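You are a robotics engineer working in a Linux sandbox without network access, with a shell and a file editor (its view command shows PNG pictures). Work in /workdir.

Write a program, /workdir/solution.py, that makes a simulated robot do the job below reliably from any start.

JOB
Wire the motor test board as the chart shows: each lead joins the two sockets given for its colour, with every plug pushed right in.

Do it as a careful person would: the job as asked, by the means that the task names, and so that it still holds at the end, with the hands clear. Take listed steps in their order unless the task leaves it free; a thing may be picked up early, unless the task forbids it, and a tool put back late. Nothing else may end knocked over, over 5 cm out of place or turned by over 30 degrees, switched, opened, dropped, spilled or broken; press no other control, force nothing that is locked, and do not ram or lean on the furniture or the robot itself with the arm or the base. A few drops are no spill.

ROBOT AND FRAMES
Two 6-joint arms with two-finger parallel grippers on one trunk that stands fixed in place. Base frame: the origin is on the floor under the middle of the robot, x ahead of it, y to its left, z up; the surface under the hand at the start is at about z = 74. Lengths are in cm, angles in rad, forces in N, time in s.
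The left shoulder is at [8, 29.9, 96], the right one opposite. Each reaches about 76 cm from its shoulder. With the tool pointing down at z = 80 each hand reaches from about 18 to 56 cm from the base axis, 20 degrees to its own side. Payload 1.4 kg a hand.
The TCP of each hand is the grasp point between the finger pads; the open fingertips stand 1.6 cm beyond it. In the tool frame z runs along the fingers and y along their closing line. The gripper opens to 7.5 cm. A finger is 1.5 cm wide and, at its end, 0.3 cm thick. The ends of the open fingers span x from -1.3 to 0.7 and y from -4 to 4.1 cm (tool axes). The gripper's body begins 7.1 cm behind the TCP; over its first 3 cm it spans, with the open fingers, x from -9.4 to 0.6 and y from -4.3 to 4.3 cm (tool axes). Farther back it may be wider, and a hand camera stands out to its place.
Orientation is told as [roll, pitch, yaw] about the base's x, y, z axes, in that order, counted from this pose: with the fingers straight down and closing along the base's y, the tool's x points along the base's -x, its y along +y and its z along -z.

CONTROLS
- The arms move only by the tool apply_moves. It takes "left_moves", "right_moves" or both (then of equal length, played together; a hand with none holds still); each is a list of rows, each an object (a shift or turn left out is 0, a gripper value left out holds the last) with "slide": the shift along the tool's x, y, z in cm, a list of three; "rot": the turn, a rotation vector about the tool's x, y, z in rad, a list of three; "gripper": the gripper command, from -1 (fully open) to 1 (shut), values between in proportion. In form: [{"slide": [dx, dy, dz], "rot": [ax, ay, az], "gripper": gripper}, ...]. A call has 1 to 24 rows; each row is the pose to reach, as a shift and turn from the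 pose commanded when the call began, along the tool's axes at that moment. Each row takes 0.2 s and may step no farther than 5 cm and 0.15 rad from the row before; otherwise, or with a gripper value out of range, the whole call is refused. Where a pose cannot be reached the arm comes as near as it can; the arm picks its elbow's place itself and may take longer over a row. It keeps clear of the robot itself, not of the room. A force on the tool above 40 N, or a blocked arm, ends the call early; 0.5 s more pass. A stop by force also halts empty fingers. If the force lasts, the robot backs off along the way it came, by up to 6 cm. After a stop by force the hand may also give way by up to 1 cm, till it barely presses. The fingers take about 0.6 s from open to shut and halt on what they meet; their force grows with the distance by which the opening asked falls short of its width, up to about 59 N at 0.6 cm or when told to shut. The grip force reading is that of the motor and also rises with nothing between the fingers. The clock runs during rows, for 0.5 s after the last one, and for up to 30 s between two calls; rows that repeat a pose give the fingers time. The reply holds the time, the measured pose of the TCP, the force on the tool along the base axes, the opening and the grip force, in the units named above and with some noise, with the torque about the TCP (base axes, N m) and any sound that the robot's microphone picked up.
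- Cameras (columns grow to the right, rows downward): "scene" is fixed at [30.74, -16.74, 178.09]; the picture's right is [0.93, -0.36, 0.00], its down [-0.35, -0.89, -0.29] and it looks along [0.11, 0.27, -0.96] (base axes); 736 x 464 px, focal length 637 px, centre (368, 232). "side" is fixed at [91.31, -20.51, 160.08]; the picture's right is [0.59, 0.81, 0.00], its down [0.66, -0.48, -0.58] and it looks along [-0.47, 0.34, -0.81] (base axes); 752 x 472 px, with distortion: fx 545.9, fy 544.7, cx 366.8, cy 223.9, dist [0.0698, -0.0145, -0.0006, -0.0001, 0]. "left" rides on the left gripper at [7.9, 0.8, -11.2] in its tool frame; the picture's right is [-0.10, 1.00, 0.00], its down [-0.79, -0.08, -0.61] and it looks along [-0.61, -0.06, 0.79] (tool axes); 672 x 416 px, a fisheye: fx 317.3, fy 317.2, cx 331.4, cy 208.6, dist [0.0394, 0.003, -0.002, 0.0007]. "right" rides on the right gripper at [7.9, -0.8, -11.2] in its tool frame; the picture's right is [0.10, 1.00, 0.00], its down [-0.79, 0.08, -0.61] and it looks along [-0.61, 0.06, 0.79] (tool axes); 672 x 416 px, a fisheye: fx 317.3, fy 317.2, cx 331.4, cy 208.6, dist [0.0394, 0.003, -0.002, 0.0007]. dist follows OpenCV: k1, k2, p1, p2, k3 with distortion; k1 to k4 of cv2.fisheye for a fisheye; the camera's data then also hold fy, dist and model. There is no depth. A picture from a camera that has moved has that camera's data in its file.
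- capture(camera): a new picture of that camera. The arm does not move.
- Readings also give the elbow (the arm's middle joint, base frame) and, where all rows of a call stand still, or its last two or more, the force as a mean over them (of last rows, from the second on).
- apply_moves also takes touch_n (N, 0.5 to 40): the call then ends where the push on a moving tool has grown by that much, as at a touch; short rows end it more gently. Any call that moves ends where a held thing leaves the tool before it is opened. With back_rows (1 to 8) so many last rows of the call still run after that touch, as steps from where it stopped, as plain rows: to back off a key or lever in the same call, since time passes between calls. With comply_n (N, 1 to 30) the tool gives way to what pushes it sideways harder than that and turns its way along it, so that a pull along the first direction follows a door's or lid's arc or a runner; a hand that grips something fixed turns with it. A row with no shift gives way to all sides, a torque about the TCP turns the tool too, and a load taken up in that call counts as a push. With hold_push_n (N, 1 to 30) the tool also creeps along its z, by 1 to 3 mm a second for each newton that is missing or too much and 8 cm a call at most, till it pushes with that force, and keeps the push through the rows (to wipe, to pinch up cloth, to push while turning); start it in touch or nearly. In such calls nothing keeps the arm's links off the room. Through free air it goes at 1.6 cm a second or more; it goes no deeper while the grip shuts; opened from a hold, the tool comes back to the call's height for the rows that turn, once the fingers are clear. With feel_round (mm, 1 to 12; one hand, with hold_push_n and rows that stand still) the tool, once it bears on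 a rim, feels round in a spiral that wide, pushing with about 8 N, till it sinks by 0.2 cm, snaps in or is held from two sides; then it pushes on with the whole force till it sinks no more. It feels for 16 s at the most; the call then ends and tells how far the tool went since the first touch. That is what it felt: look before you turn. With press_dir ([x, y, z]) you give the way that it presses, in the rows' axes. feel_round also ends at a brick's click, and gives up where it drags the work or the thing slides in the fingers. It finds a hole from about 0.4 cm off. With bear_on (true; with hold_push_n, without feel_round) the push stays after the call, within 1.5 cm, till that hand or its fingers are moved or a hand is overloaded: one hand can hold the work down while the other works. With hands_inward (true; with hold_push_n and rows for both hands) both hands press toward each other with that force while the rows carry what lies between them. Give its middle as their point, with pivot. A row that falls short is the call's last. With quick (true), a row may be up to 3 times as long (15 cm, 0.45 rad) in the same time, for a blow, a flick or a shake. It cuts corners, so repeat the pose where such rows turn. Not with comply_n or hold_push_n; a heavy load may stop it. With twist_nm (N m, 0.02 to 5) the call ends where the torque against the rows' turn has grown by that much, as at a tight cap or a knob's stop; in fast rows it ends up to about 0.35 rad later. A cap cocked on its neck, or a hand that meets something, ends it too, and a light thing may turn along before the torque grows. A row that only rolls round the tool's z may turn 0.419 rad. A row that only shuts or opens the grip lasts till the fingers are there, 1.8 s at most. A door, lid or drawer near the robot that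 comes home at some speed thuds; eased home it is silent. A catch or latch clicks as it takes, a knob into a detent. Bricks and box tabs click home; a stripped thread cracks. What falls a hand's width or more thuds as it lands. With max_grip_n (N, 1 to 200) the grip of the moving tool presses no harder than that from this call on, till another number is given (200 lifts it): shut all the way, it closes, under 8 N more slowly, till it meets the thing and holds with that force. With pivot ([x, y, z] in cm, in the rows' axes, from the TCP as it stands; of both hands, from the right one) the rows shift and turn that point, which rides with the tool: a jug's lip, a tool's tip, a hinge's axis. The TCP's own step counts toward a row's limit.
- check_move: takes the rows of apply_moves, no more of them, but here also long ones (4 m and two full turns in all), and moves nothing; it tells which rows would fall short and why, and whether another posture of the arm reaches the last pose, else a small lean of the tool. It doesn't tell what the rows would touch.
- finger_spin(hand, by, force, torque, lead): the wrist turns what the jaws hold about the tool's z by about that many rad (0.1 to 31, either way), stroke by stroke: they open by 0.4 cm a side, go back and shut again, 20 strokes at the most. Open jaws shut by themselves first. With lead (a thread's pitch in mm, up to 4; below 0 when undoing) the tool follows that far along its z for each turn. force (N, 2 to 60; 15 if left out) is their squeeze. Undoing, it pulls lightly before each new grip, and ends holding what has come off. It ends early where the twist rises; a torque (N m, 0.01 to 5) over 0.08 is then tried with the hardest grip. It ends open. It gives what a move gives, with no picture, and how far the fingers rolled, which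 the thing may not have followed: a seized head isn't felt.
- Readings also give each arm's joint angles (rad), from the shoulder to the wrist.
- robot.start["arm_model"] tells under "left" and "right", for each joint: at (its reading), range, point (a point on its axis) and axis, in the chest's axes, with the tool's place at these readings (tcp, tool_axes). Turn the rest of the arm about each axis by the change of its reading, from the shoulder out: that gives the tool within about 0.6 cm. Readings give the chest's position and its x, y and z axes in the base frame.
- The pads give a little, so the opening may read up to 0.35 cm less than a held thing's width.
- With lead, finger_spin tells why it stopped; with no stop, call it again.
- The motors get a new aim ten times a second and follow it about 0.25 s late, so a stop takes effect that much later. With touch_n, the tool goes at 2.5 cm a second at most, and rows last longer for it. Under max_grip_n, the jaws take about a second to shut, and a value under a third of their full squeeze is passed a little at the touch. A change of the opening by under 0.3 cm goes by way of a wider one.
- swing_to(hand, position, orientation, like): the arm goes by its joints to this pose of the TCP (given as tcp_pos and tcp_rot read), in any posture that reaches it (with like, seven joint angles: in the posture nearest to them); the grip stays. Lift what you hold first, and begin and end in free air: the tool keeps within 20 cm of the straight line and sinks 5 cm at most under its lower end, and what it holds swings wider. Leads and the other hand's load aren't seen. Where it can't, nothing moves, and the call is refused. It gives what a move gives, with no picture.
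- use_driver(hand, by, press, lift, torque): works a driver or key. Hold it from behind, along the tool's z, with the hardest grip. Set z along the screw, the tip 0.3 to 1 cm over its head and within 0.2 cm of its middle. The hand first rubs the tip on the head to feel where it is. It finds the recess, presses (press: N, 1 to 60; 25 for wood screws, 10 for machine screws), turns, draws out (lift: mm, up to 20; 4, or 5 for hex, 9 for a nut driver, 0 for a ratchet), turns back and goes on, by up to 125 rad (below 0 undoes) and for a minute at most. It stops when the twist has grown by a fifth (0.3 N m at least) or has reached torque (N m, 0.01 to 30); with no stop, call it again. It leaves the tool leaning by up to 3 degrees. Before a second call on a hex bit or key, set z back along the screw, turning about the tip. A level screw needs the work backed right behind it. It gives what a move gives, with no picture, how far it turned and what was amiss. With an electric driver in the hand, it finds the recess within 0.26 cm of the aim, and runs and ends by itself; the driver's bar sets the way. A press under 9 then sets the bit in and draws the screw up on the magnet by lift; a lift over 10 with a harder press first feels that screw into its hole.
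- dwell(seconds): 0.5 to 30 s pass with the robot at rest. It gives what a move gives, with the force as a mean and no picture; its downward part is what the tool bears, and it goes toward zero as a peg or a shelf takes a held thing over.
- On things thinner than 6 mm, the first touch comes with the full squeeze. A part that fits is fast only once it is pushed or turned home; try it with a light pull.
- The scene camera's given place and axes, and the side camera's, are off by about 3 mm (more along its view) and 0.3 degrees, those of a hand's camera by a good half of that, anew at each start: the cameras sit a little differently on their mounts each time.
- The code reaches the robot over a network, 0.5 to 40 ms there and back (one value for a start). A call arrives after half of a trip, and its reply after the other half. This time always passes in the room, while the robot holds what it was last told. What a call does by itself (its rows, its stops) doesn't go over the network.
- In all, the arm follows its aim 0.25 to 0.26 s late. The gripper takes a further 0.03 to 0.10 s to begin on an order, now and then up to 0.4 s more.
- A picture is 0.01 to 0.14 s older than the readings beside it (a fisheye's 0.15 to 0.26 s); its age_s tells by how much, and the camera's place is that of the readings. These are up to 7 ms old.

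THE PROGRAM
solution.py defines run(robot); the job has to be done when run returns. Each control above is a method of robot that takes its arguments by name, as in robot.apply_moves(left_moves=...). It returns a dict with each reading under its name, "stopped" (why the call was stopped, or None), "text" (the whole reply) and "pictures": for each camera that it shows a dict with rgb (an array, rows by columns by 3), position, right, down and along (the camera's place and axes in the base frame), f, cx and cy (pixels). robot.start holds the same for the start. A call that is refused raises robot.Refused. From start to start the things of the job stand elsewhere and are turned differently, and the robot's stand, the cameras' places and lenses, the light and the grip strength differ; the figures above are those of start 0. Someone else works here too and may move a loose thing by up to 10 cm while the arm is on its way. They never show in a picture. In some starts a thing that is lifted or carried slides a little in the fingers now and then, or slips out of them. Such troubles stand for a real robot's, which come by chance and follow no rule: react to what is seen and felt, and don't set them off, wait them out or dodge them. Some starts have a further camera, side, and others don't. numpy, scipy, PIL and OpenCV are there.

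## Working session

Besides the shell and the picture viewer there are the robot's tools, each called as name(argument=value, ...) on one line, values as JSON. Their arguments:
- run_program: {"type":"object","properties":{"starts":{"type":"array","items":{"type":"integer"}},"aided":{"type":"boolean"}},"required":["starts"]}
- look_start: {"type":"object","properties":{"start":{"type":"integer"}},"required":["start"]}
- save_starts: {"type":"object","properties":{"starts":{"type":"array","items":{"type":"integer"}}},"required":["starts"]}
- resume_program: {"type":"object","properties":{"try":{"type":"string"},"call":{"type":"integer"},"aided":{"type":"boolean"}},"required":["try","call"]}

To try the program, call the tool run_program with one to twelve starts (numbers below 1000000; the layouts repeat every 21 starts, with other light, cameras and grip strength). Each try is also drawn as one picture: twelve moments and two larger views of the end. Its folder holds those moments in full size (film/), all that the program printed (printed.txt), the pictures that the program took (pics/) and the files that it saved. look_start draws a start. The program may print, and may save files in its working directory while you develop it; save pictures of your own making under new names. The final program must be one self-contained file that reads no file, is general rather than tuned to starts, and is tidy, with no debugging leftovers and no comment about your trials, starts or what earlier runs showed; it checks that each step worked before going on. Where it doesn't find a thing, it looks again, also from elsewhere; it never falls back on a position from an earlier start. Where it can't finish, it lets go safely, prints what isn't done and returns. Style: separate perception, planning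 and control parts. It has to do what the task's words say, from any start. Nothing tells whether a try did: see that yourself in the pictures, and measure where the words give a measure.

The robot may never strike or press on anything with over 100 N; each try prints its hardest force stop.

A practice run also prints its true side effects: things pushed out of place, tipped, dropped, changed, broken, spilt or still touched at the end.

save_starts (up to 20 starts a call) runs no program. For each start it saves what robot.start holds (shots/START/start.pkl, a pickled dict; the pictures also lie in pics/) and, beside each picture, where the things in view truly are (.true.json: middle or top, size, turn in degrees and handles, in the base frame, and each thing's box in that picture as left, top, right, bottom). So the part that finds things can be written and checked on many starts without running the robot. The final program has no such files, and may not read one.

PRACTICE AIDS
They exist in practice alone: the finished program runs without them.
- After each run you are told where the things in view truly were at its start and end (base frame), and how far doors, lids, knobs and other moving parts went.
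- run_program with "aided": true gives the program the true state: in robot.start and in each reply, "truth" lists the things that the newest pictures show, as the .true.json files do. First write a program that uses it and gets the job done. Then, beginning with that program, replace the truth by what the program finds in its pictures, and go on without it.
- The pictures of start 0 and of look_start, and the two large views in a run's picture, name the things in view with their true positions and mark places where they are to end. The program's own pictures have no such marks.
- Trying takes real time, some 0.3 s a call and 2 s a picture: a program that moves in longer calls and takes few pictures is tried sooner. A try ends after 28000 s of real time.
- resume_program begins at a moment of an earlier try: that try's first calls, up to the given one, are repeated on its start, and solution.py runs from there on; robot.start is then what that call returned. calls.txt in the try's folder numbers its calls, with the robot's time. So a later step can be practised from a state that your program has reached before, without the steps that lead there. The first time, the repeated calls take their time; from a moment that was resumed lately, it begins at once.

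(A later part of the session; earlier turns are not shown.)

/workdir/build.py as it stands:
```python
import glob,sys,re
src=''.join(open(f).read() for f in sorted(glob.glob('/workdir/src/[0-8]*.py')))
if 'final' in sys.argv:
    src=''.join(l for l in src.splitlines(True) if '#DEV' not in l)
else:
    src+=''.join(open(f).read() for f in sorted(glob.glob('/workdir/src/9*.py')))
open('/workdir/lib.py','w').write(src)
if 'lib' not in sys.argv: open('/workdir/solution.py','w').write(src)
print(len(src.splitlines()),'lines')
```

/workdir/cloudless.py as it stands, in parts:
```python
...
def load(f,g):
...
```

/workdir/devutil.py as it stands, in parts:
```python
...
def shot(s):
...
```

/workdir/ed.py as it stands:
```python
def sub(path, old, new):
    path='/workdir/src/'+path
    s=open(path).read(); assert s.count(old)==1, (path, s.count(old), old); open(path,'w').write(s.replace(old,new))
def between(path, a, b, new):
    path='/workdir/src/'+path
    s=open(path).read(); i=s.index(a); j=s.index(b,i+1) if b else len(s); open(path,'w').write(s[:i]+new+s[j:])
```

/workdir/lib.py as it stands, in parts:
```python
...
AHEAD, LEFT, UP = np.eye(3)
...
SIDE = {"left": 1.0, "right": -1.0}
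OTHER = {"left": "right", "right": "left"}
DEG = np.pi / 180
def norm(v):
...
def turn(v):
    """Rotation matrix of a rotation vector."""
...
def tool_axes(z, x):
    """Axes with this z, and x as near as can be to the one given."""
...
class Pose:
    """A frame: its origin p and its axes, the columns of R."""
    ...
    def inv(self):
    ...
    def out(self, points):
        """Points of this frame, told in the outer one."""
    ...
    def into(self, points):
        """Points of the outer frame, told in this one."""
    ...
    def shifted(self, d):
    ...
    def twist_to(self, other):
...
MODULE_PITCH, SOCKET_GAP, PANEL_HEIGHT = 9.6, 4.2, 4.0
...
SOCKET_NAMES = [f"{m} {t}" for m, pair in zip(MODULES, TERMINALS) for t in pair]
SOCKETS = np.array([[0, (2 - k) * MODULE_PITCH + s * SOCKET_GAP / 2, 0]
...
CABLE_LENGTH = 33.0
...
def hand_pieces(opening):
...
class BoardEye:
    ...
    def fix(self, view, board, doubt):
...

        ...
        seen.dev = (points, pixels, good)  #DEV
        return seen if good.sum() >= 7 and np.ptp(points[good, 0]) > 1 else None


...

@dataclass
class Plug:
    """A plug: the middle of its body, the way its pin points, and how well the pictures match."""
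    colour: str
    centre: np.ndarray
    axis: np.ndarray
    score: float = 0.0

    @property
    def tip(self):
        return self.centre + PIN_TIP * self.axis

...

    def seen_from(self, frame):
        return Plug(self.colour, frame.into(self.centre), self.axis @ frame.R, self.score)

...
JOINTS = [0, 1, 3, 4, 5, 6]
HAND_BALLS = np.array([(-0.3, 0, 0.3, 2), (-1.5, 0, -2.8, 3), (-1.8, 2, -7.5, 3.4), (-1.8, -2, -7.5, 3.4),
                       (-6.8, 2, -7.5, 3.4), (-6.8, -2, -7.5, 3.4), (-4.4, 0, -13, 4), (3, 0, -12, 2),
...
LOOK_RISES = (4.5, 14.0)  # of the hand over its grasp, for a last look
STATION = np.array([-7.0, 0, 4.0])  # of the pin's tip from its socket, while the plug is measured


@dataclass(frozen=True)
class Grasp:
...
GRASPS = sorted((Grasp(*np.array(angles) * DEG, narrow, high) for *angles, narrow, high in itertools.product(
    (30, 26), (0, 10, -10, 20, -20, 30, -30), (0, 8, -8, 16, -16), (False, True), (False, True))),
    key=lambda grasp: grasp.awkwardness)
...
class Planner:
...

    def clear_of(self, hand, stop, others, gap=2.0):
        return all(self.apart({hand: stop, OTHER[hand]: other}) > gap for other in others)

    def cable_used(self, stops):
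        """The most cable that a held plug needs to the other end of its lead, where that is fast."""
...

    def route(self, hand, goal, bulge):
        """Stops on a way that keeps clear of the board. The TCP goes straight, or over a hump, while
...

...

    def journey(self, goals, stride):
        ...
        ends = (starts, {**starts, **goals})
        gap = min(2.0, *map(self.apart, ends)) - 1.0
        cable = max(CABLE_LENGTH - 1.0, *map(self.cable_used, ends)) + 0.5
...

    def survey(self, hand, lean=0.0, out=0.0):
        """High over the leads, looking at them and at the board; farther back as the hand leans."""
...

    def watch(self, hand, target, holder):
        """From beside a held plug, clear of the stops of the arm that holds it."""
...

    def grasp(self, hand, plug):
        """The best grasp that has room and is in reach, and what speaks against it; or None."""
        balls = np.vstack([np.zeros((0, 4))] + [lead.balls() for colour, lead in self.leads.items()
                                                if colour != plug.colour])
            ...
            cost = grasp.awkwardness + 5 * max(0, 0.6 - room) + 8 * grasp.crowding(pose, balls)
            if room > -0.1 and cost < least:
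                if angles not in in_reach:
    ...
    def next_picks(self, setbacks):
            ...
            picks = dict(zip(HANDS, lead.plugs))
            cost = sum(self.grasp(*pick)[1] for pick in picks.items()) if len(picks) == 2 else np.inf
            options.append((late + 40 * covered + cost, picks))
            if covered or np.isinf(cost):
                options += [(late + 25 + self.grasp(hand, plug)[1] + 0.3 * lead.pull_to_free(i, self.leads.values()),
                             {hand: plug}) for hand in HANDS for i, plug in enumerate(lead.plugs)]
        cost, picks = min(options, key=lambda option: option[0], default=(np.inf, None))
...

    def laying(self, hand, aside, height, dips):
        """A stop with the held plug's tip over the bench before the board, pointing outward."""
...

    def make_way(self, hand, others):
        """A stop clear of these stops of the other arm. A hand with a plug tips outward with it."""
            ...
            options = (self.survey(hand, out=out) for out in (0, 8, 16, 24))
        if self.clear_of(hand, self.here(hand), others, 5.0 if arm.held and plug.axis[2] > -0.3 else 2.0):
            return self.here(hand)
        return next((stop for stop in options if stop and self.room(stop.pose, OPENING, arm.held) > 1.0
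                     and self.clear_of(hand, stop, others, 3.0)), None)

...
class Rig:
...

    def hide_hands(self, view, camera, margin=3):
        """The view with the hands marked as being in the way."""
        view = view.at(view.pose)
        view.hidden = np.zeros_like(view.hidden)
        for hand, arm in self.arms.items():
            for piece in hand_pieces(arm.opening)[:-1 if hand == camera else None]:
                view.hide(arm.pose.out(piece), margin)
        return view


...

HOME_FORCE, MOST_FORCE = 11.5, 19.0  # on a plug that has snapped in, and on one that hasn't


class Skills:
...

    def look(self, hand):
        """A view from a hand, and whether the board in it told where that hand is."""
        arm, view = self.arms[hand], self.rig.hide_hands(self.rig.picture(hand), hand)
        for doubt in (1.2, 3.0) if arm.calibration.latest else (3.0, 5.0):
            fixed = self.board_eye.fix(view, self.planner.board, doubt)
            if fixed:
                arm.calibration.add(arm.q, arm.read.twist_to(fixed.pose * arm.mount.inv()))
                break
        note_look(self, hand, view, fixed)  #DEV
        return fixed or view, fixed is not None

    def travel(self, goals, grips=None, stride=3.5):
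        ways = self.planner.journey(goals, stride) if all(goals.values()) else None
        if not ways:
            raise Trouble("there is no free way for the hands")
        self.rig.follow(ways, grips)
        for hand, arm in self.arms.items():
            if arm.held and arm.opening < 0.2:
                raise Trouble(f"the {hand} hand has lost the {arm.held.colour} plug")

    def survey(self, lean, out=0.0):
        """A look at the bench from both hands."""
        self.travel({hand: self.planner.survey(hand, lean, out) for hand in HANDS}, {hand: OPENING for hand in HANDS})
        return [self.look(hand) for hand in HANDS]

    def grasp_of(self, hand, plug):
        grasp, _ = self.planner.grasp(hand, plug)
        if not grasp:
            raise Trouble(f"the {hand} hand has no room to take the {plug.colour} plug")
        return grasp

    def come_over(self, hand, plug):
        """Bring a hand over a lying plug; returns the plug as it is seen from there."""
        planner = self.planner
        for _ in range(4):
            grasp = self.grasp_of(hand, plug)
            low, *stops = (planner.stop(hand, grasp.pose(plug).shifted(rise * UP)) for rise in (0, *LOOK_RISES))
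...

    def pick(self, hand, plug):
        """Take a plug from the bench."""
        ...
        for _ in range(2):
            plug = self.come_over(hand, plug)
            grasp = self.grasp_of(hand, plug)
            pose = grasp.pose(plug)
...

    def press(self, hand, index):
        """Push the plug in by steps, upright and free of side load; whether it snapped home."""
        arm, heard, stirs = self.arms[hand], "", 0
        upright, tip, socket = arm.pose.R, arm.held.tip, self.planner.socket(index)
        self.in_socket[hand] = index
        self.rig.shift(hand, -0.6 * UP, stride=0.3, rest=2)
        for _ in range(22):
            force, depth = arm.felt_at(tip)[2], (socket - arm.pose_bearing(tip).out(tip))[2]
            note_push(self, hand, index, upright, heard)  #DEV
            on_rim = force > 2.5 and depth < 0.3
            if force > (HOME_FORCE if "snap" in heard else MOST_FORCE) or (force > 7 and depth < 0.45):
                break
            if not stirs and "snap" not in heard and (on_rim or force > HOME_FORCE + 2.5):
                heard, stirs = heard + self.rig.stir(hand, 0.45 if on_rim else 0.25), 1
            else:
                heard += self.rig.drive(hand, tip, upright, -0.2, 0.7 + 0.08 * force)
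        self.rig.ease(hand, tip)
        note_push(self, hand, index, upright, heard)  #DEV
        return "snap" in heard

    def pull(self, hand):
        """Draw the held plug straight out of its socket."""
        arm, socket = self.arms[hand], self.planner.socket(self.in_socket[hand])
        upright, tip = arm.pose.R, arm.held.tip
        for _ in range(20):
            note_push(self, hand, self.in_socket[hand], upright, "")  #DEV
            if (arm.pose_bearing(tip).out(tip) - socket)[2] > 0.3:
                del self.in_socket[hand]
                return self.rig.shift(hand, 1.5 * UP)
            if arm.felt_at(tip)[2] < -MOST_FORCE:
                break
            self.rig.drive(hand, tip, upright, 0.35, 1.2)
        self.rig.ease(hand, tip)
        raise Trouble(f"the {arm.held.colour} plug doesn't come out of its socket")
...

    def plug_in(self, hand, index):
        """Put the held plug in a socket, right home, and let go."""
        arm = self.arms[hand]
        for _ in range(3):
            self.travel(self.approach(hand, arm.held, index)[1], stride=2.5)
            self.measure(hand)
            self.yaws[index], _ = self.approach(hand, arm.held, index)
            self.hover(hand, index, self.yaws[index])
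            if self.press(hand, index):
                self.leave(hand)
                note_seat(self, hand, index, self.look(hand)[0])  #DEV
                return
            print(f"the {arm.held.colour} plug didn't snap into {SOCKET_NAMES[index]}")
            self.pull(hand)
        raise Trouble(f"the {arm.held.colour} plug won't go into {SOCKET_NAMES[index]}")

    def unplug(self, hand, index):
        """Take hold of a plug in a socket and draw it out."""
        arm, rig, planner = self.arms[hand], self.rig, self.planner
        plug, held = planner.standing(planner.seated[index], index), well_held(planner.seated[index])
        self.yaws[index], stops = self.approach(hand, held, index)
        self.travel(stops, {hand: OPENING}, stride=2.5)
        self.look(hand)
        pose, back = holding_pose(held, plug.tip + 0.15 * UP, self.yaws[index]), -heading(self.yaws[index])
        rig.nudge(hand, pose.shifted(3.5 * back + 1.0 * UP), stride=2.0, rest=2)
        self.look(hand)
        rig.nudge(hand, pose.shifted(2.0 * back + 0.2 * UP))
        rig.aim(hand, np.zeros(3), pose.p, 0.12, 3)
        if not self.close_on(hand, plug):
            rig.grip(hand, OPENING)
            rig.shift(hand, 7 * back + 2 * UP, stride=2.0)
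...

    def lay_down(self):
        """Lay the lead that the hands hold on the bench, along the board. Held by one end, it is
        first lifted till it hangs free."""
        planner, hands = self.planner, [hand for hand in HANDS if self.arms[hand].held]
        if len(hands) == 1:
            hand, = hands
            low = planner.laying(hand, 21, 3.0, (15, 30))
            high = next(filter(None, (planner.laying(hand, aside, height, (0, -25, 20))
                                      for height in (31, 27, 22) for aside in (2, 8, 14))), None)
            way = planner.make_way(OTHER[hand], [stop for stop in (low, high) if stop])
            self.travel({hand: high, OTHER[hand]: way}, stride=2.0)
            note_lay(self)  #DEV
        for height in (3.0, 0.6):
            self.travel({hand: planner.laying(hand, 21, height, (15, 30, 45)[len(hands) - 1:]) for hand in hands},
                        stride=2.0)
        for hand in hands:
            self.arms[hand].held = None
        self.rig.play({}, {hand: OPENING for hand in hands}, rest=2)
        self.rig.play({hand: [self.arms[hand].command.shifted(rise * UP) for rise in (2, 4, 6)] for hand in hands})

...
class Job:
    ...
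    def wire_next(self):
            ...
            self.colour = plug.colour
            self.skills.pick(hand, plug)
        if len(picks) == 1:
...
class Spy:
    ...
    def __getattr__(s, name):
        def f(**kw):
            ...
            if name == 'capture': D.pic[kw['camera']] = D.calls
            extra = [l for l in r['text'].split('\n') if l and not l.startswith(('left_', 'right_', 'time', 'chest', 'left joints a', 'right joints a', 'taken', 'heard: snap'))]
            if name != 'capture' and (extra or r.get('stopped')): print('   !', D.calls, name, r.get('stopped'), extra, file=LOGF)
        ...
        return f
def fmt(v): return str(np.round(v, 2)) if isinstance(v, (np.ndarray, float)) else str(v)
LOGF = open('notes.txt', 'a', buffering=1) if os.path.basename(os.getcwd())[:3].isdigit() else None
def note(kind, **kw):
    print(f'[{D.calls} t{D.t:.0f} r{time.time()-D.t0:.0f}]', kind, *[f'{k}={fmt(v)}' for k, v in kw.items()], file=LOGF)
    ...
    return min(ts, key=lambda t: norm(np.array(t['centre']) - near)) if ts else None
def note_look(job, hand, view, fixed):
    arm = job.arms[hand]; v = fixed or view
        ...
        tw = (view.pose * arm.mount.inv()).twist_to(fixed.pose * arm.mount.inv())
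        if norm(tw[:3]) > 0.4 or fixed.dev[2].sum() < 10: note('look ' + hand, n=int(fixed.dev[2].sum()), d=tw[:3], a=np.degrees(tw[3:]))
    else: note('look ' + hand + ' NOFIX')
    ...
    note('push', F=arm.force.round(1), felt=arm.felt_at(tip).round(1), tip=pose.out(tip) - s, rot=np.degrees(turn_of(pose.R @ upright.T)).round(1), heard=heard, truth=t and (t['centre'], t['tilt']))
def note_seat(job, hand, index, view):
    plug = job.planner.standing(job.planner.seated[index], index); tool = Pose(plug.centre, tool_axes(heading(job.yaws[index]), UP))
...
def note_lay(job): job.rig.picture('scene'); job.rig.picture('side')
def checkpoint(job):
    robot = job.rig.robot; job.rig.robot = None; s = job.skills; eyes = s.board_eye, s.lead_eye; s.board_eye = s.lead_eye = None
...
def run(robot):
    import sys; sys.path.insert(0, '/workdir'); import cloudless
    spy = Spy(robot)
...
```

```bash
cd /workdir; cat > /tmp/e2.py <<'EOF'
import sys; sys.path.insert(0,'/workdir')
from ed import *
# --- planning
sub('40_planning.py','''STATION = np.array([-7.0, 0, 4.0])  # of the pin's tip from its socket, while the plug is measured
''','''STATION = np.array([-7.0, 0, 4.0])  # of the pin's tip from its socket, while the plug is measured
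STATION_SPAN = 12.0  # farther to the side, a camera next to the plug sees too little of the board
HAND_GAP = 3.5
''')
sub('40_planning.py','''    (30, 26), (0, 10''','''    (30, 26, 10), (0, 10''')
sub('40_planning.py','''@dataclass
class Stop:''','''@dataclass
class Approach:
    """How a plug is brought to a socket: the way its hand faces, and the stops of both hands while it
    is measured and while it is put in."""
    yaw: float
    measuring: dict
    plugging: dict


@dataclass
class Stop:''')
sub('40_planning.py','''    def clear_of(self, hand, stop, others, gap=2.0):''','''    def clear_of(self, hand, stop, others, gap=HAND_GAP):''')
sub('40_planning.py','''gap = min(2.0, *map(self.apart, ends)) - 1.0''','''gap = min(HAND_GAP, *map(self.apart, ends)) - 1.0''')
between('40_planning.py','''    def watch(self''','''    def grasp(self''','''    def watch(self, hand, target, holder, distances):
        """From beside a held plug, clear of the stops of the arm that holds it."""
        for distance, rise, swing in itertools.product(distances, (28, 20, 36), (0, 10, -10, 20, 30)):
            way = turn(SIDE[hand] * swing * DEG * UP) @ self.board.R @ (SIDE[hand] * LEFT)
            eye = target + distance * (way * np.cos(rise * DEG) + UP * np.sin(rise * DEG))
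            stop = self.stop(hand, look_pose(eye, target, 10 * DEG, -SIDE[hand] * 18 * DEG))
            if (stop and self.room(stop.pose, OPENING, self.arms[hand].held) > 2.0 and self.clear_of(hand, stop, holder)
                    and all(self.cable_used({hand: stop, OTHER[hand]: other}) < CABLE_LENGTH - 2 for other in holder)):
                return stop
        return None

    def approach(self, hand, held, index):
        """The approach to a socket, or None. The other hand stands off after the measuring, so that the
        cable spans a wide arch and not a loop that may fall over a hand."""
        other, socket = OTHER[hand], self.socket(index)
        station = self.board.out(np.clip(SOCKETS[index], -STATION_SPAN, STATION_SPAN) + STATION)
        front = socket + self.board.R @ (STATION + 2 * AHEAD)
        for yaw in self.yaw - SIDE[hand] * np.array([0, 10, -10, 20, 30, 40]) * DEG:
            shown, before = (self.stop(hand, holding_pose(held, tip, yaw)) for tip in (station, front))
            home = self.stop(hand, holding_pose(held, socket - PIN_LENGTH * UP, yaw), 0.2)
            if shown and before and home and self.room(home.pose, OPENING) > 0:
                near = self.watch(other, station, [shown], (26, 29, 32))
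                far = self.watch(other, front - 3 * AHEAD, [before, home], (35, 32, 29))
                if near and far:
                    return Approach(yaw, {hand: shown, other: near}, {hand: before, other: far})
        return None

''')
sub('40_planning.py','''    def grasp(self, hand, plug):
        """The best grasp that has room and is in reach, and what speaks against it; or None."""
''','''    def grasp(self, hand, plug, to_plug_in):
        """The best grasp that has room and is in reach, and what speaks against it; or None. Only a
        leaning hand can put the plug in afterwards."""
''')
sub('40_planning.py','''            if room > -0.1 and cost < least:''','''            if room > -0.1 and cost < least and (grasp.lean > 0.8 * LEAN or not to_plug_in):''')
sub('40_planning.py','''self.grasp(*pick)[1]''','''self.grasp(*pick, True)[1]''')
sub('40_planning.py','''                options += [(late + 25 + self.grasp(hand, plug)[1] + 0.3 * lead.pull_to_free(i, self.leads.values()),
                             {hand: plug}) for hand in HANDS for i, plug in enumerate(lead.plugs)]''','''                options += [(late + 25 + self.grasp(hand, plug, False)[1] + 5 * (hand != HANDS[i])
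                             + 0.3 * lead.pull_to_free(i, self.leads.values()), {hand: plug})
                            for hand in HANDS for i, plug in enumerate(lead.plugs)]''')
between('40_planning.py','''    def laying(self''','''    def make_way''','''    def holding(self, hand, options):
        """The first stop that has room and is in reach, of these places of the held plug: how far its
        tip is before the sockets, to the hand's side and over the bench; the hand's swing and the plug's dip."""
        held = self.arms[hand].held
        for back, aside, height, swing, dip in options:
            tip = self.board.out((-back, SIDE[hand] * aside, height - PANEL_HEIGHT))
            stop = self.stop(hand, holding_pose(held, tip, self.yaw - SIDE[hand] * swing * DEG, dip * DEG))
            if stop and self.room(stop.pose, OPENING, held) > 0.2:
                return stop
        return None

    def laying(self, hand, height):
        """With the held plug over the bench before the board, pointing outward."""
        return self.holding(hand, itertools.product((18, 21, 15, 12), (20,), (height,), (90, 75, 105), (15, 30, 45)))

    def hanging(self, hand, asides, height):
        """With the held plug upright and so high that the rest of the lead hangs from it."""
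        return self.holding(hand, ((back, aside, height, swing, 90) for aside, back, swing
                                   in itertools.product(asides, (18, 14), (60, 30, 90))))

''')
sub('40_planning.py','''5.0 if arm.held and plug.axis[2] > -0.3 else 2.0):''','''5.0 if arm.held and plug.axis[2] > -0.3 else HAND_GAP):''')
sub('40_planning.py','''and self.clear_of(hand, stop, others, 3.0)), None)''','''and self.clear_of(hand, stop, others)), None)''')
sub('30_kinematics.py','''HAND_BALLS = np.array([(-0.3, 0, 0.3, 2), ''','''HAND_BALLS = np.array([(1.7, 0, 2.2, 1.3), (-0.3, 0, 0.3, 2), ''')
# --- perception
sub('21_board.py','''good.sum() >= 7 and''','''good.sum() >= (7 if doubt > 1 else 4) and''')
sub('22_plugs.py','''    def seen_from(self, frame):''','''    def corners(self):
        """Of a box round its body, then of one round its pin and its sleeve."""
        frame = Pose(self.centre, tool_axes(self.axis, LEFT + 0.01 * AHEAD))
        signs = np.array(list(itertools.product((1, -1), repeat=3)))
        return (frame.out(signs * (BODY_WIDTH, BODY_WIDTH, BODY_LENGTH) / 2), frame.out(signs * (0.2, 0.2, PIN_TIP)))

    def seen_from(self, frame):''')
# --- control
between('50_control.py','''    def hide_hands''',None,'''    def hide_hands(self, view, camera, margin=3):
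        """The view with the hands marked as being in the way."""
        view = view.at(view.pose)
        view.hidden = np.zeros_like(view.hidden)
        for hand, arm in self.arms.items():
            for piece in hand_pieces(arm.opening)[:-1 if hand == camera else None]:
                view.hide(arm.pose.out(piece), margin)
        return view
''')
# --- skills
between('60_skills.py','''    def look(self''','''    def survey(self''','''    def look(self, hand):
        """A view from a hand, and whether the board in it told where that hand is."""
        arm, view = self.arms[hand], self.rig.hide_hands(self.rig.picture(hand), hand)
        of_board = view.at(view.pose)
        for plug in self.planner.plugs_at({hand: self.planner.here(hand) for hand in HANDS}):
            for corners in plug.corners():
                of_board.hide(corners, 1)
        for doubt in (1.2, 0.6, 3.0) if arm.calibration.latest else (3.0, 5.0):
            fixed = self.board_eye.fix(of_board, self.planner.board, doubt)
            if fixed:
                arm.calibration.add(arm.q, arm.read.twist_to(fixed.pose * arm.mount.inv()))
                view = view.at(fixed.pose)
                break
        note_look(self, hand, view, fixed, doubt)  #DEV
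        return view, fixed is not None

    def travel(self, goals, grips=None, stride=3.5):
        """Take the hands to their goals; if something holds one of them back, they return."""
        starts = {hand: self.planner.here(hand) for hand in goals}
        ways = self.planner.journey(goals, stride) if all(goals.values()) else None
        if not ways:
            raise Trouble("there is no free way for the hands")
        self.rig.follow(ways, grips)
        note_travel(self)  #DEV
        pull = max(norm(arm.force) for arm in self.arms.values())
        if pull > CAUGHT_FORCE:
            self.rig.follow({hand: way[::-1] + [starts[hand]] for hand, way in ways.items()})
            raise Trouble(f"something held a hand back with {pull:.0f} N")
        for hand, arm in self.arms.items():
            if arm.held and arm.opening < 0.2:
                raise Trouble(f"the {hand} hand has lost the {arm.held.colour} plug")

''')
sub('60_skills.py','''that hasn't
''','''that hasn't
CAUGHT_FORCE = 8.0  # more than the joints' friction shows in free air
''')
between('40_planning.py','''    def cable_used''','''    def route''','''    def plugs_at(self, stops):
        """The plugs that the hands hold at these stops, then those in the sockets."""
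        return ([arm.held.carried_by(stops[hand].pose) for hand, arm in self.arms.items() if arm.held]
                + [self.standing(colour, index) for index, colour in self.seated.items()])

    def cable_used(self, stops):
        """The most cable that a held plug needs to the other end of its lead, where that is fast."""
        plugs = self.plugs_at(stops)
        return max((cable_needed(a, b) for a in plugs[:len(plugs) - len(self.seated)] for b in plugs
                    if a is not b and a.colour == b.colour), default=0.0)

''')
sub('60_skills.py','''    def grasp_of(self, hand, plug):
        grasp, _ = self.planner.grasp(hand, plug)''','''    def grasp_of(self, hand, plug, to_plug_in):
        grasp, _ = self.planner.grasp(hand, plug, to_plug_in)''')
sub('60_skills.py','''    def come_over(self, hand, plug):''','''    def come_over(self, hand, plug, to_plug_in):''')
sub('60_skills.py','''        for _ in range(4):
            grasp = self.grasp_of(hand, plug)''','''        for _ in range(4):
            grasp = self.grasp_of(hand, plug, to_plug_in)''')
sub('60_skills.py','''    def pick(self, hand, plug):''','''    def pick(self, hand, plug, to_plug_in):''')
sub('60_skills.py','''            plug = self.come_over(hand, plug)
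            grasp = self.grasp_of(hand, plug)''','''            plug = self.come_over(hand, plug, to_plug_in)
            grasp = self.grasp_of(hand, plug, to_plug_in)''')
sub('70_job.py','''self.skills.pick(hand, plug)''','''self.skills.pick(hand, plug, len(picks) == 2)''')
between('60_skills.py','''    def press(self''','''    def pull(self''','''    def press(self, hand, index):
        """Push the plug in by steps, upright and free of side load; whether it snapped home. A pin that
        stands on the rim is moved round till it sinks, and so is one that sticks."""
        arm, rig, socket = self.arms[hand], self.rig, self.planner.socket(index)
        upright, tip, heard = arm.pose.R, arm.held.tip, ""
        rim_stirs, stuck_stirs = [0.45, 0.8], [0.25]

        def depth():
            return (socket - arm.pose_bearing(tip).out(tip))[2]
        self.in_socket[hand] = index
        rig.shift(hand, -0.55 * UP, stride=0.3, rest=2)
        for _ in range(24):
            force, snapped = arm.felt_at(tip)[2], "snap" in heard
            note_push(self, hand, index, upright, heard)  #DEV
            on_rim = not snapped and force > 2.5 and depth() < (0.6 if force > 7 else 0.3)
            if on_rim and rim_stirs:
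                if force > 6:
                    rig.push(hand, tip, np.zeros(6), 0.75 * (arm.felt_at(tip) - 3.5 * UP))
                before = depth()
                heard += rig.stir(hand, rim_stirs.pop(0))
                if depth() > before + 0.2:
                    rim_stirs = []
            elif force > (HOME_FORCE if snapped else 9.0 if on_rim else MOST_FORCE):
                break
            elif force > HOME_FORCE + 2.5 and stuck_stirs:
                heard += rig.stir(hand, stuck_stirs.pop())
            else:
                heard += rig.drive(hand, tip, upright, -0.2, 0.7 + 0.08 * force)
        rig.ease(hand, tip)
        note_push(self, hand, index, upright, heard)  #DEV
        return "snap" in heard

''')
between('60_skills.py','''    def plug_in(self''','''        pose, back = holding_pose''','''    def plug_in(self, hand, index):
        """Put the held plug in a socket, right home, and let go."""
        arm, other = self.arms[hand], OTHER[hand]
        for _ in range(3):
            approach = self.approach(hand, arm.held, index)
            if not self.arms[other].held:
                self.travel({other: approach.plugging[other]}, stride=2.5)
            self.travel(approach.measuring, stride=2.5)
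            self.measure(hand)
            approach = self.approach(hand, arm.held, index)
            self.travel(approach.plugging, stride=2.5)
            self.yaws[index] = approach.yaw
            self.hover(hand, index, approach.yaw)
            if self.press(hand, index):
                self.leave(hand)
                note_seat(self, hand, index)  #DEV
                return
            print(f"the {arm.held.colour} plug didn't snap into {SOCKET_NAMES[index]}")
            self.pull(hand)
        raise Trouble(f"the {arm.held.colour} plug won't go into {SOCKET_NAMES[index]}")

    def unplug(self, hand, index):
        """Take hold of a plug in a socket and draw it out."""
        arm, rig, planner = self.arms[hand], self.rig, self.planner
        plug, held = planner.standing(planner.seated[index], index), well_held(planner.seated[index])
        approach = self.approach(hand, held, index)
        self.yaws[index] = approach.yaw
        self.travel(approach.plugging, {hand: OPENING}, stride=2.5)
        self.look(hand)
''')
between('60_skills.py','''    def lay_down''',None,'''    def lay_down(self):
        """Lay the lead that the hands hold on the bench, along the board. Held by one end, it is
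        first lifted till it hangs free, and its other end is set down on the far side."""
        planner, hands = self.planner, [hand for hand in HANDS if self.arms[hand].held]
        if len(hands) == 1:
            hand, = hands
            aside = SIDE[hand] * planner.board.into(self.arms[hand].pose.p)[1]
            stops = [planner.hanging(hand, np.linspace(aside, 5, 4), 29), planner.hanging(hand, (-14, -8, -2, 4), 24)]
            way = planner.make_way(OTHER[hand], list(filter(None, stops + [planner.laying(hand, 3.0)])))
            self.travel({OTHER[hand]: way})
            for stop in stops:
                self.travel({hand: stop}, stride=2.0)
        for height in (3.0, 0.6):
            self.travel({hand: planner.laying(hand, height) for hand in hands}, stride=2.0)
        for hand in hands:
            self.arms[hand].held = None
        self.rig.play({}, {hand: OPENING for hand in hands}, rest=2)
        self.rig.play({hand: [self.arms[hand].command.shifted(rise * UP) for rise in (2, 4, 6)] for hand in hands})
''')
# --- dev
sub('90_dev.py',"'taken', 'heard: snap'","'taken', 'heard: snap', 'stops so far'")
sub('90_dev.py','def note_look(job, hand, view, fixed):','def note_look(job, hand, view, fixed, doubt):')
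sub('90_dev.py',"note('look ' + hand, n=int(fixed.dev[2].sum()),","note('look ' + hand, doubt=doubt, n=int(fixed.dev[2].sum()),")
between('90_dev.py','def note_seat','def checkpoint','''def note_seat(job, hand, index):
    t = true_plug(job.planner.seated[index], job.planner.socket(index)); note(f'SEAT {index} {job.planner.seated[index]}', truth=t and (t['centre'], t['tilt']))
def opt(name, default=None):
    return json.load(open('/workdir/opt.json')).get(name, default)
def note_travel(job):
    f = [float(norm(a.force)) for a in job.arms.values()]
    if max(f) > 4: note('travel force', f=np.array(f))
    if opt('film') and any(a.held for a in job.arms.values()):
        cv2.imwrite(f'f{D.calls:04d}.png', job.rig.picture(opt('film')).rgb[..., ::-1])
    if D.t > opt('limit', 900): raise KeyError('dev time limit')
''')
sub('90_dev.py',"def fmt(v): return","def fmt(v):\n    if isinstance(v, Grasp): return str(np.degrees([v.lean, v.swing, v.heel]).round().astype(int)) + 'N' * v.narrow + 'H' * v.high\n    return")
EOF
python3 /tmp/e2.py; python3 build.py; echo '{"film":"side","limit":900}' > opt.json
cat > /tmp/t14.py <<'EOF'
import sys; sys.path.insert(0,'/workdir')
from devutil import *
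import lib; lib.LOGF=open('/dev/null','w')
B={0:(54.5,11.5),1:(49.5,1.5),11:(44.5,11.5),13:(44.5,-3.5),15:(54.5,-8.5),2:(44.5,-8.5)}
for s in B:
    d,_=shot(s); arms={h:Arm(h,d) for h in HANDS}; P=Planner(arms,Pose([*B[s],78],np.eye(3))); print(B[s]); t=time.time()
    for c,(i,j) in CHART.items():
        o=''
        for h,k in zip(HANDS,(i,j)):
            arms['left'].held=well_held(c) if h=='left' else None; arms['right'].held=well_held(c); P.seated={} if h=='left' else {i:c}
            a=P.approach(h,arms[h].held,k)
            if not a: o+=' NONE'; continue
            w=OTHER[h]; tip=a.measuring[h].pose.out(arms[h].held.tip)
            o+=f" | {k} yaw{np.degrees(a.yaw):3.0f} near{(a.measuring[w].pose.out(CAMERA_IN_TOOL)-tip).round()} g{P.apart(a.measuring):.0f} c{P.cable_used(a.measuring):.0f} far{(a.plugging[w].pose.p-P.socket(k)).round()} g{P.apart(a.plugging):.0f} c{P.cable_used(a.plugging):.0f}"
        print('  ',o)
    P.seated={}; o=''
    for h in HANDS:
        arms[h].held=well_held('red')
        for st in (P.hanging(h,np.linspace(22,5,4),29),P.hanging(h,(-14,-8,-2,4),24),P.laying(h,3),P.laying(h,.6)):
            o+=' '+(str(P.board.into(st.pose.out(arms[h].held.tip)).round()) if st else 'NONE')
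    both={h:P.laying(h,.6) for h in HANDS}; print('  ',o,'both %.1f %.1f'%(P.apart(both),P.cable_used(both)),'%.1fs'%(time.time()-t))
EOF
python3 /tmp/t14.py
```

```text
1910 lines
(54.5, 11.5)
    | 0 yaw  0 near[  0. -27.  10.] g6 c18 far[-15. -18.  16.] g8 c24 | 2 yaw 30 near[-8. 23.  9.] g4 c17 far[-21.  14.  16.] g9 c16
    | 1 yaw  0 near[  0. -27.  10.] g6 c18 far[-15. -18.  16.] g7 c24 | 4 yaw  0 near[-5. 30. 11.] g5 c21 far[-15.  18.  16.] g5 c21
    | 5 yaw  0 near[  4. -24.   9.] g4 c15 far[-12. -19.  16.] g8 c23 | 8 yaw  0 near[ 4. 24.  9.] g4 c17 far[-12.  19.  16.] g7 c21
    | 6 yaw  0 near[  4. -24.   9.] g4 c15 far[-12. -19.  16.] g7 c23 | 9 yaw  0 near[ 4. 24.  9.] g4 c14 far[-12.  19.  16.] g8 c20
    | 3 yaw  0 near[  0. -26.  14.] g4 c17 far[-12. -19.  16.] g8 c23 | 7 yaw  0 near[ 4. 24.  9.] g4 c25 far[-12.  19.  16.] g7 c25
    [-18.  22.  25.] [-18. -14.  20.] [-18.  20.  -1.] [-18.  20.  -3.] [-18. -22.  25.] [-18.  14.  20.] [-18. -20.  -1.] [-18. -20.  -3.] both 0.5 29.7 0.8s
(49.5, 1.5)
    | 0 yaw  0 near[  4. -24.   9.] g4 c15 far[-12. -19.  16.] g8 c23 | 2 yaw 10 near[ 0. 26. 14.] g5 c17 far[-15.  18.  16.] g8 c16
    | 1 yaw  0 near[  4. -24.   9.] g4 c15 far[-12. -19.  16.] g8 c23 | 4 yaw  0 near[ 4. 24.  9.] g4 c21 far[-12.  19.  16.] g7 c21
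    | 5 yaw  0 near[  4. -24.   9.] g4 c15 far[-12. -19.  16.] g7 c23 | 8 yaw  0 near[ 4. 24.  9.] g4 c17 far[-12.  19.  16.] g8 c21
    | 6 yaw  0 near[  4. -24.   9.] g4 c15 far[-12. -19.  16.] g7 c23 | 9 yaw  0 near[ 4. 24.  9.] g4 c14 far[-12.  19.  16.] g8 c20
    | 3 yaw  0 near[  4. -24.   9.] g4 c15 far[-12. -19.  16.] g7 c23 | 7 yaw  0 near[ 4. 24.  9.] g4 c25 far[-12.  19.  16.] g8 c25
    [-18.  22.  25.] [-18. -14.  20.] [-18.  20.  -1.] [-18.  20.  -3.] [-18. -22.  25.] [-18.  14.  20.] [-18. -20.  -1.] [-18. -20.  -3.] both -0.4 29.7 0.4s
(44.5, 11.5)
    | 0 yaw  0 near[  4. -24.   9.] g4 c15 far[-12. -19.  16.] g9 c23 | 2 yaw 30 near[-9. 24. 14.] g5 c17 far[-20.  13.  18.] g7 c16
    | 1 yaw  0 near[  4. -24.   9.] g4 c15 far[-12. -19.  16.] g9 c23 | 4 yaw 10 near[ 0. 26. 14.] g5 c21 far[-18.  16.  16.] g6 c21
    | 5 yaw  0 near[  4. -24.   9.] g4 c15 far[-12. -19.  16.] g7 c23 | 8 yaw  0 near[ 4. 24.  9.] g4 c17 far[-12.  19.  16.] g7 c21
    | 6 yaw  0 near[  4. -24.   9.] g4 c15 far[-12. -19.  16.] g7 c23 | 9 yaw  0 near[ 4. 24.  9.] g4 c14 far[-12.  19.  16.] g7 c20
    | 3 yaw  0 near[  4. -24.   9.] g4 c15 far[-12. -19.  16.] g8 c23 | 7 yaw  0 near[ 4. 24.  9.] g4 c25 far[-12.  19.  16.] g7 c25
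    [-18.  22.  25.] [-18. -14.  20.] [-18.  20.  -1.] [-18.  20.  -3.] [-18. -22.  25.] [-18.  14.  20.] [-18. -20.  -1.] [-18. -20.  -3.] both -0.3 29.7 0.9s
(44.5, -3.5)
    | 0 yaw  0 near[  4. -24.   9.] g4 c15 far[-12. -19.  16.] g8 c23 | 2 yaw  0 near[ 4. 25. 14.] g4 c17 far[-12.  19.  16.] g7 c16
    | 1 yaw  0 near[  4. -24.   9.] g4 c15 far[-12. -19.  16.] g7 c23 | 4 yaw  0 near[ 4. 24.  9.] g4 c21 far[-12.  19.  16.] g7 c21
    | 5 yaw  0 near[  4. -24.   9.] g4 c15 far[-12. -19.  16.] g7 c23 | 8 yaw  0 near[ 4. 24.  9.] g4 c17 far[-12.  19.  16.] g8 c21
    | 6 yaw  0 near[  0. -28.  15.] g5 c19 far[-15. -18.  16.] g5 c24 | 9 yaw  0 near[ 4. 24.  9.] g4 c14 far[-12.  19.  16.] g8 c20
    | 3 yaw  0 near[  4. -24.   9.] g4 c15 far[-12. -19.  16.] g7 c23 | 7 yaw  0 near[ 4. 24.  9.] g4 c25 far[-12.  19.  16.] g8 c25
    [-18.  22.  25.] [-18. -14.  20.] [-18.  20.  -1.] [-18.  20.  -3.] [-18. -22.  25.] [-18.  14.  20.] [-18. -20.  -1.] [-18. -20.  -3.] both -1.0 29.7 0.3s
(54.5, -8.5)
    | 0 yaw  0 near[  4. -24.   9.] g4 c15 far[-12. -19.  16.] g8 c23 | 2 yaw  0 near[ 4. 24.  9.] g4 c17 far[-12.  19.  16.] g7 c16
    | 1 yaw  0 near[  4. -24.   9.] g4 c15 far[-12. -19.  16.] g8 c23 | 4 yaw  0 near[ 4. 24.  9.] g4 c21 far[-12.  19.  16.] g8 c21
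    | 5 yaw  0 near[  0. -28.  15.] g5 c19 far[-15. -18.  16.] g5 c24 | 8 yaw  0 near[ 0. 26. 14.] g4 c17 far[-12.  19.  16.] g9 c21
    | 6 yaw-10 near[ -5. -27.  10.] g5 c18 far[-15. -18.  16.] g8 c24 | 9 yaw  0 near[ 0. 26. 14.] g4 c14 far[-15.  18.  16.] g7 c20
    | 3 yaw  0 near[  4. -24.   9.] g4 c15 far[-12. -19.  16.] g7 c23 | 7 yaw  0 near[ 0. 26. 14.] g4 c25 far[-12.  19.  16.] g8 c25
    [-18.  22.  25.] [-18. -14.  20.] [-18.  20.  -1.] [-18.  20.  -3.] [-18. -22.  25.] [-18.  14.  20.] [-18. -20.  -1.] [-18. -20.  -3.] both 0.3 29.7 0.6s
(44.5, -8.5)
    | 0 yaw  0 near[  4. -24.   9.] g4 c15 far[-12. -19.  16.] g7 c23 | 2 yaw  0 near[ 4. 24.  9.] g4 c17 far[-12.  19.  16.] g7 c16
    | 1 yaw  0 near[  4. -24.   9.] g4 c15 far[-12. -19.  16.] g7 c23 | 4 yaw  0 near[ 4. 24.  9.] g4 c21 far[-12.  19.  16.] g7 c21
    | 5 yaw  0 near[  0. -28.  15.] g5 c19 far[-15. -18.  16.] g5 c24 | 8 yaw  0 near[ 4. 24.  9.] g4 c17 far[-12.  19.  16.] g8 c21
    | 6 yaw-10 near[ -5. -28.  15.] g5 c19 far[-18. -16.  16.] g6 c24 | 9 yaw  0 near[ 4. 24.  9.] g4 c14 far[-12.  19.  16.] g9 c20
    | 3 yaw  0 near[  4. -24.   9.] g4 c15 far[-12. -19.  16.] g7 c23 | 7 yaw  0 near[ 4. 24.  9.] g4 c25 far[-12.  19.  16.] g8 c25
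    [-18.  22.  25.] [-18. -14.  20.] [-18.  20.  -1.] [-18.  20.  -3.] [-18. -22.  25.] [-18.  14.  20.] [-18. -20.  -1.] [-18. -20.  -3.] both -0.6 29.7 0.6s
```

```bash
cd /workdir; python3 - <<'EOF'
from ed import *
sub('40_planning.py','(28, 20, 36), (0, 10, -10, 20, 30))','(28, 20, 36), (0, 10, 20, 30))')
sub('40_planning.py','[shown], (26, 29, 32))','[shown], (26, 28, 30, 33))')
sub('40_planning.py','(20,), (height,), (90, 75, 105), (15, 30, 45))','(20.5,), (height,), (90, 75, 105), (30, 45))')
EOF
python3 build.py; python3 /tmp/t14.py | cut -c1-170 | sed -n '1,14p;29,35p'; echo /workdir/runs/019_start0/ck_213.pkl > resume.txt; cat cloudless.py
```

```text
1910 lines
(54.5, 11.5)
    | 0 yaw  0 near[  0. -26.  10.] g5 c17 far[-15. -18.  16.] g8 c24 | 2 yaw 30 near[-8. 23.  9.] g4 c17 far[-21.  14.  16.] g9 c16
    | 1 yaw  0 near[  0. -26.  10.] g5 c17 far[-15. -18.  16.] g7 c24 | 4 yaw  0 near[-5. 28. 10.] g4 c21 far[-15.  18.  16.] g5 c21
    | 5 yaw  0 near[  0. -26.  10.] g5 c17 far[-12. -19.  16.] g8 c23 | 8 yaw  0 near[ 0. 26. 10.] g5 c17 far[-12.  19.  16.] g7 c21
    | 6 yaw  0 near[  0. -26.  10.] g5 c17 far[-12. -19.  16.] g7 c23 | 9 yaw  0 near[ 0. 26. 10.] g5 c14 far[-12.  19.  16.] g8 c20
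    | 3 yaw  0 near[  0. -26.  10.] g5 c17 far[-12. -19.  16.] g8 c23 | 7 yaw  0 near[ 0. 26. 10.] g5 c25 far[-12.  19.  16.] g7 c25
    [-18.  22.  25.] [-18. -14.  20.] [-18.  20.  -1.] [-18.  20.  -3.] [-18. -22.  25.] [-18.  14.  20.] [-18. -20.  -1.] [-18. -20.  -3.] both 11.9 32.2 0.7s
(49.5, 1.5)
    | 0 yaw  0 near[  0. -26.  10.] g5 c17 far[-12. -19.  16.] g8 c23 | 2 yaw  0 near[-5. 29. 15.] g4 c17 far[-15.  18.  16.] g5 c16
    | 1 yaw  0 near[  0. -26.  10.] g5 c17 far[-12. -19.  16.] g8 c23 | 4 yaw  0 near[ 0. 26. 10.] g4 c21 far[-12.  19.  16.] g7 c21
    | 5 yaw  0 near[  0. -26.  10.] g4 c17 far[-12. -19.  16.] g7 c23 | 8 yaw  0 near[ 0. 26. 10.] g5 c17 far[-12.  19.  16.] g8 c21
    | 6 yaw  0 near[  0. -26.  10.] g4 c17 far[-12. -19.  16.] g7 c23 | 9 yaw  0 near[ 0. 26. 10.] g5 c14 far[-12.  19.  16.] g8 c20
    | 3 yaw  0 near[  0. -26.  10.] g5 c17 far[-12. -19.  16.] g7 c23 | 7 yaw  0 near[ 0. 26. 10.] g5 c25 far[-12.  19.  16.] g8 c25
    [-18.  22.  25.] [-18. -14.  20.] [-18.  20.  -1.] [-18.  20.  -3.] [-18. -22.  25.] [-18.  14.  20.] [-18. -20.  -1.] [-18. -20.  -3.] both 10.9 32.2 0.4s
(54.5, -8.5)
    | 0 yaw  0 near[  0. -26.  10.] g5 c17 far[-12. -19.  16.] g8 c23 | 2 yaw  0 near[ 0. 26. 10.] g5 c17 far[-12.  19.  16.] g7 c16
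    | 1 yaw  0 near[  0. -26.  10.] g5 c17 far[-12. -19.  16.] g8 c23 | 4 yaw  0 near[ 0. 26. 10.] g5 c21 far[-12.  19.  16.] g8 c21
    | 5 yaw  0 near[  0. -26.  10.] g4 c17 far[-15. -18.  16.] g5 c24 | 8 yaw  0 near[ 0. 26. 10.] g5 c17 far[-12.  19.  16.] g9 c21
    | 6 yaw  0 near[ -5. -28.  10.] g4 c19 far[-15. -18.  16.] g5 c24 | 9 yaw  0 near[ 0. 26. 10.] g5 c14 far[-15.  18.  16.] g7 c20
    | 3 yaw  0 near[  0. -26.  10.] g5 c17 far[-12. -19.  16.] g7 c23 | 7 yaw  0 near[ 0. 26. 10.] g5 c25 far[-12.  19.  16.] g8 c25
    [-18.  22.  25.] [-18. -14.  20.] [-18.  20.  -1.] [-18.  20.  -3.] [-18. -22.  25.] [-18.  14.  20.] [-18. -20.  -1.] [-18. -20.  -3.] both 11.7 32.2 0.5s
"""Pickle objects whose classes live in a module that can't be imported."""
import pickle
NAMES={'Job','Rig','Arm','Chain','Calibration','Pose','Planner','Plug','Stop','Grasp','Lead','Skills','Sight'}
class P(pickle.Pickler):
    def persistent_id(s,o): return o.__name__ if isinstance(o,type) and o.__name__ in NAMES else None
def dump(o,f): P(open(f,'wb')).dump(o)
def load(f,g):
    u=type('U',(pickle.Unpickler,),{'persistent_load':lambda s,n:g[n]})(open(f,'rb')); return u.load()
```

resume_program(try="019_start0", call=213, aided=true)

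```text
start 0: the program ran to its end; ended at 503 s after 170 calls; force stops 0; side effects: none; picture: runs/020_start0/film.png
truly, at the start (base frame, cm): blue test lead middle [30.0, 13.4, 74.3]; blue plug middle [31.4, 32.3, 74.6], turned -92.0 degrees; blue plug middle [28.5, -5.6, 74.6], turned -152.0 degrees; red test lead middle [33.9, 7.3, 74.3]; red plug middle [33.6, 26.2, 74.6], turned -66.0 degrees; red plug middle [32.8, -11.7, 74.6], turned -111.0 degrees; black test lead middle [37.7, 16.9, 74.3]; black plug middle [35.5, 35.8, 74.6], turned -68.0 degrees; black plug middle [39.0, -2.0, 74.6], turned -84.0 degrees; yellow test lead middle [40.7, 6.6, 74.3]; yellow plug middle [41.3, 25.6, 74.6], turned -89.0 degrees; yellow plug middle [39.7, -12.4, 74.6], turned -101.0 degrees; green test lead middle [45.6, 3.8, 74.3]; green plug middle [45.5, 22.8, 74.6], turned -62.0 degrees; green plug middle [45.4, -15.2, 74.6], turned -92.0 degrees; brown mailer left front ear middle [32.3, -35.9, 74.1], turned to -0.0 degrees (shut 90.0, open 0.0)
truly, at the end (base frame, cm): blue test lead middle [55.8, -3.1, 89.0]; blue plug middle [54.5, 4.0, 79.1], turned 180.0 degrees; blue plug middle [54.5, -9.8, 79.1], turned 0.0 degrees; red test lead middle [56.1, 28.0, 89.2]; red plug middle [54.5, 32.8, 79.1], turned 180.0 degrees; red plug middle [54.5, 23.2, 79.1], turned 30.0 degrees; black test lead middle [56.2, 9.5, 88.3]; black plug middle [54.5, 19.0, 79.1], turned 179.0 degrees; black plug middle [54.5, -0.2, 79.1], turned 0.0 degrees; yellow test lead middle [56.5, 21.1, 88.7]; yellow plug middle [54.5, 28.6, 79.1], turned 180.0 degrees; yellow plug middle [54.5, 13.6, 79.1], turned 0.0 degrees; green test lead middle [58.4, 1.7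, 87.6]; green plug middle [54.5, 9.4, 79.1], turned 179.0 degrees; green plug middle [54.5, -5.6, 79.1], turned 0.0 degrees; toggle switch middle [60.5, 11.5, 79.3], turned to -18.0 degrees (shut -18.0, open 18.0)
truly, parts that move: brown mailer left front ear turns from 90 (shut) to 0 (open) degrees: -0 at the start, -0 to -0 on the way, -0 at the end; toggle switch turns from -18 (shut) to 18 (open) degrees: -18 at the start, -18 to -18 on the way, -18 at the end; brown mailer left inner wall turns from 90 (shut) to 0 (open) degrees: 0 at the start, 0 to 0 on the way, 0 at the end
```

```bash
cd /workdir; cat > nt.sh <<'EOF'
#!/bin/bash
# nt.sh run [pattern to drop]
grep -v "${2:- push \| tip \| found }" runs/$1*/notes.txt | cut -c1-${3:-190}
EOF
chmod +x nt.sh; ls runs | tail -2; ./nt.sh 020
```

```text
019_start0
020_start0
[213 t289 r295] checkpoint
[219 t296 r306] next picks={'left': 'red', 'right': 'red'}
[221 t302 r311] close red [33.7 25.6 74.6]h92 s0.90 e[ 0.  -0.2  0. ]
[223 t305 r312] grasp grasp=[30  0  0] error=[ 0.07  0.06  0.02 -0.   -0.   -0.01]
[224 t306 r313] held opening=1.12 centre=[ 0.05 -0.08  1.32] axis=[ 0.86 -0.    0.5 ]
[228 t311 r322] look right doubt=1.2 n=9 d=[0. 0. 0.] a=[0. 0. 0.]
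[228 t311 r322] close red [ 32.9 -11.9  74.6]h-93 s0.91 e[ 0.1 -0.3  0. ]
[232 t316 r325] grasp grasp=[30  0  0] error=[-0.08  0.01 -0.01  0.01  0.    0.01]
[233 t317 r326] held opening=1.1 centre=[ 0.1  -0.08  1.25] axis=[0.87 0.   0.5 ]
[235 t322 r335] travel force f=[0.89 5.04]
[238 t322 r339] look right doubt=1.2 n=9 d=[0. 0. 0.] a=[0. 0. 0.]
[238 t322 r339] inhand left s=0.5 parts=[0.5  0.71] dtip=[ 0.07 -0.08 -0.07] tip=[ 2.8  -0.08  2.8 ] pitch=28.8 tilt=1.56 truth=(array([ 0.13, -0.24,  0.01]), 2)
[260 t353 r392] SEAT 0 red truth=([54.5, 32.8, 79.1], 0)
[266 t360 r405] inhand right s=0.5 parts=[0.58 0.5 ] dtip=[ 0.09 -0.08 -0.01] tip=[ 2.87 -0.08  2.79] pitch=29.48 tilt=1.29 truth=(array([ 0.09, -0.21, -0.04]), 2)
[277 t371 r423] look right doubt=1.2 n=9 d=[0. 0. 0.] a=[0. 0. 0.]
[296 t397 r449] SEAT 2 red truth=([54.5, 23.2, 79.1], 1)
[296 t397 r449] checkpoint
[299 t400 r454] look right doubt=1.2 n=7 d=[0. 0. 0.] a=[0. 0. 0.]
[302 t403 r459] next picks={'left': 'blue', 'right': 'blue'}
[304 t408 r463] look left doubt=1.2 n=8 d=[0. 0. 0.] a=[0. 0. 0.]
[304 t408 r463] close blue [31.5 31.8 74.6]h86 s0.85 e[ 0.1 -0.1  0. ]
[306 t411 r464] grasp grasp=[30  0  0] error=[ 0.08 -0.01  0.08  0.   -0.   -0.  ]
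[307 t412 r465] held opening=1.11 centre=[ 0.09 -0.08  1.35] axis=[ 0.87 -0.    0.5 ]
[311 t417 r474] look right doubt=0.6 n=5 d=[0. 0. 0.] a=[0. 0. 0.]
[311 t417 r474] close blue [28.6 -5.7 74.6]h-94 s0.89 e[ 0.2 -0.4  0. ]
[314 t421 r476] grasp grasp=[30  0  0] error=[-0.    0.06  0.18  0.   -0.    0.  ]
[315 t422 r477] held opening=1.09 centre=[ 0.06 -0.    1.5 ] axis=[0.87 0.   0.5 ]
[320 t428 r491] inhand left s=0.5 parts=[0.5  0.56] dtip=[-0.02 -0.06  0.02] tip=[ 2.75 -0.06  2.93] pitch=29.48 tilt=1.29 truth=(array([ 0.18, -0.27,  0.04]), 2)
[344 t456 r536] SEAT 6 blue truth=([54.5, 4.0, 79.1], 0)
[349 t466 r549] look left doubt=1.2 n=8 d=[0. 0. 0.] a=[0. 0. 0.]
[350 t466 r550] inhand right s=0.49 parts=[0.69 0.49] dtip=[-0.12 -0.02 -0.11] tip=[ 2.63 -0.02  2.94] pitch=28.74 tilt=1.52 truth=(array([ 0.13, -0.22, -0.01]), 1)
[359 t474 r564] look right doubt=1.2 n=7 d=[0. 0. 0.] a=[0. 0. 0.]
[361 t476 r567] look right doubt=0.6 n=5 d=[0. 0. 0.] a=[0. 0. 0.]
[363 t477 r570] look right doubt=0.6 n=7 d=[0. 0. 0.] a=[0. 0. 0.]
[380 t499 r590] SEAT 9 blue truth=([54.5, -9.8, 79.1], 1)
[383 t503 r595] end
```

```bash
cd /workdir; ls runs/020_start0/f*.png; python3 - <<'EOF'
import cv2,glob,numpy as np
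fs=sorted(glob.glob('/workdir/runs/020_start0/f0*.png')); ims=[]
for f in fs[:12]:
    im=cv2.imread(f)[40:400,230:680].copy(); cv2.putText(im,f[-8:-4],(5,20),0,.6,(0,255,255),2); ims.append(im)
while len(ims)%3: ims.append(0*ims[0])
cv2.imwrite('/workdir/v/a.png',np.vstack([np.hstack(ims[i:i+3]) for i in range(0,len(ims),3)]))
EOF
```

```text
runs/020_start0/f0226.png
runs/020_start0/f0235.png
runs/020_start0/f0239.png
runs/020_start0/f0261.png
runs/020_start0/f0263.png
runs/020_start0/f0267.png
runs/020_start0/f0309.png
runs/020_start0/f0317.png
runs/020_start0/f0321.png
runs/020_start0/f0345.png
runs/020_start0/f0347.png
runs/020_start0/f0351.png
runs/020_start0/film.png
```

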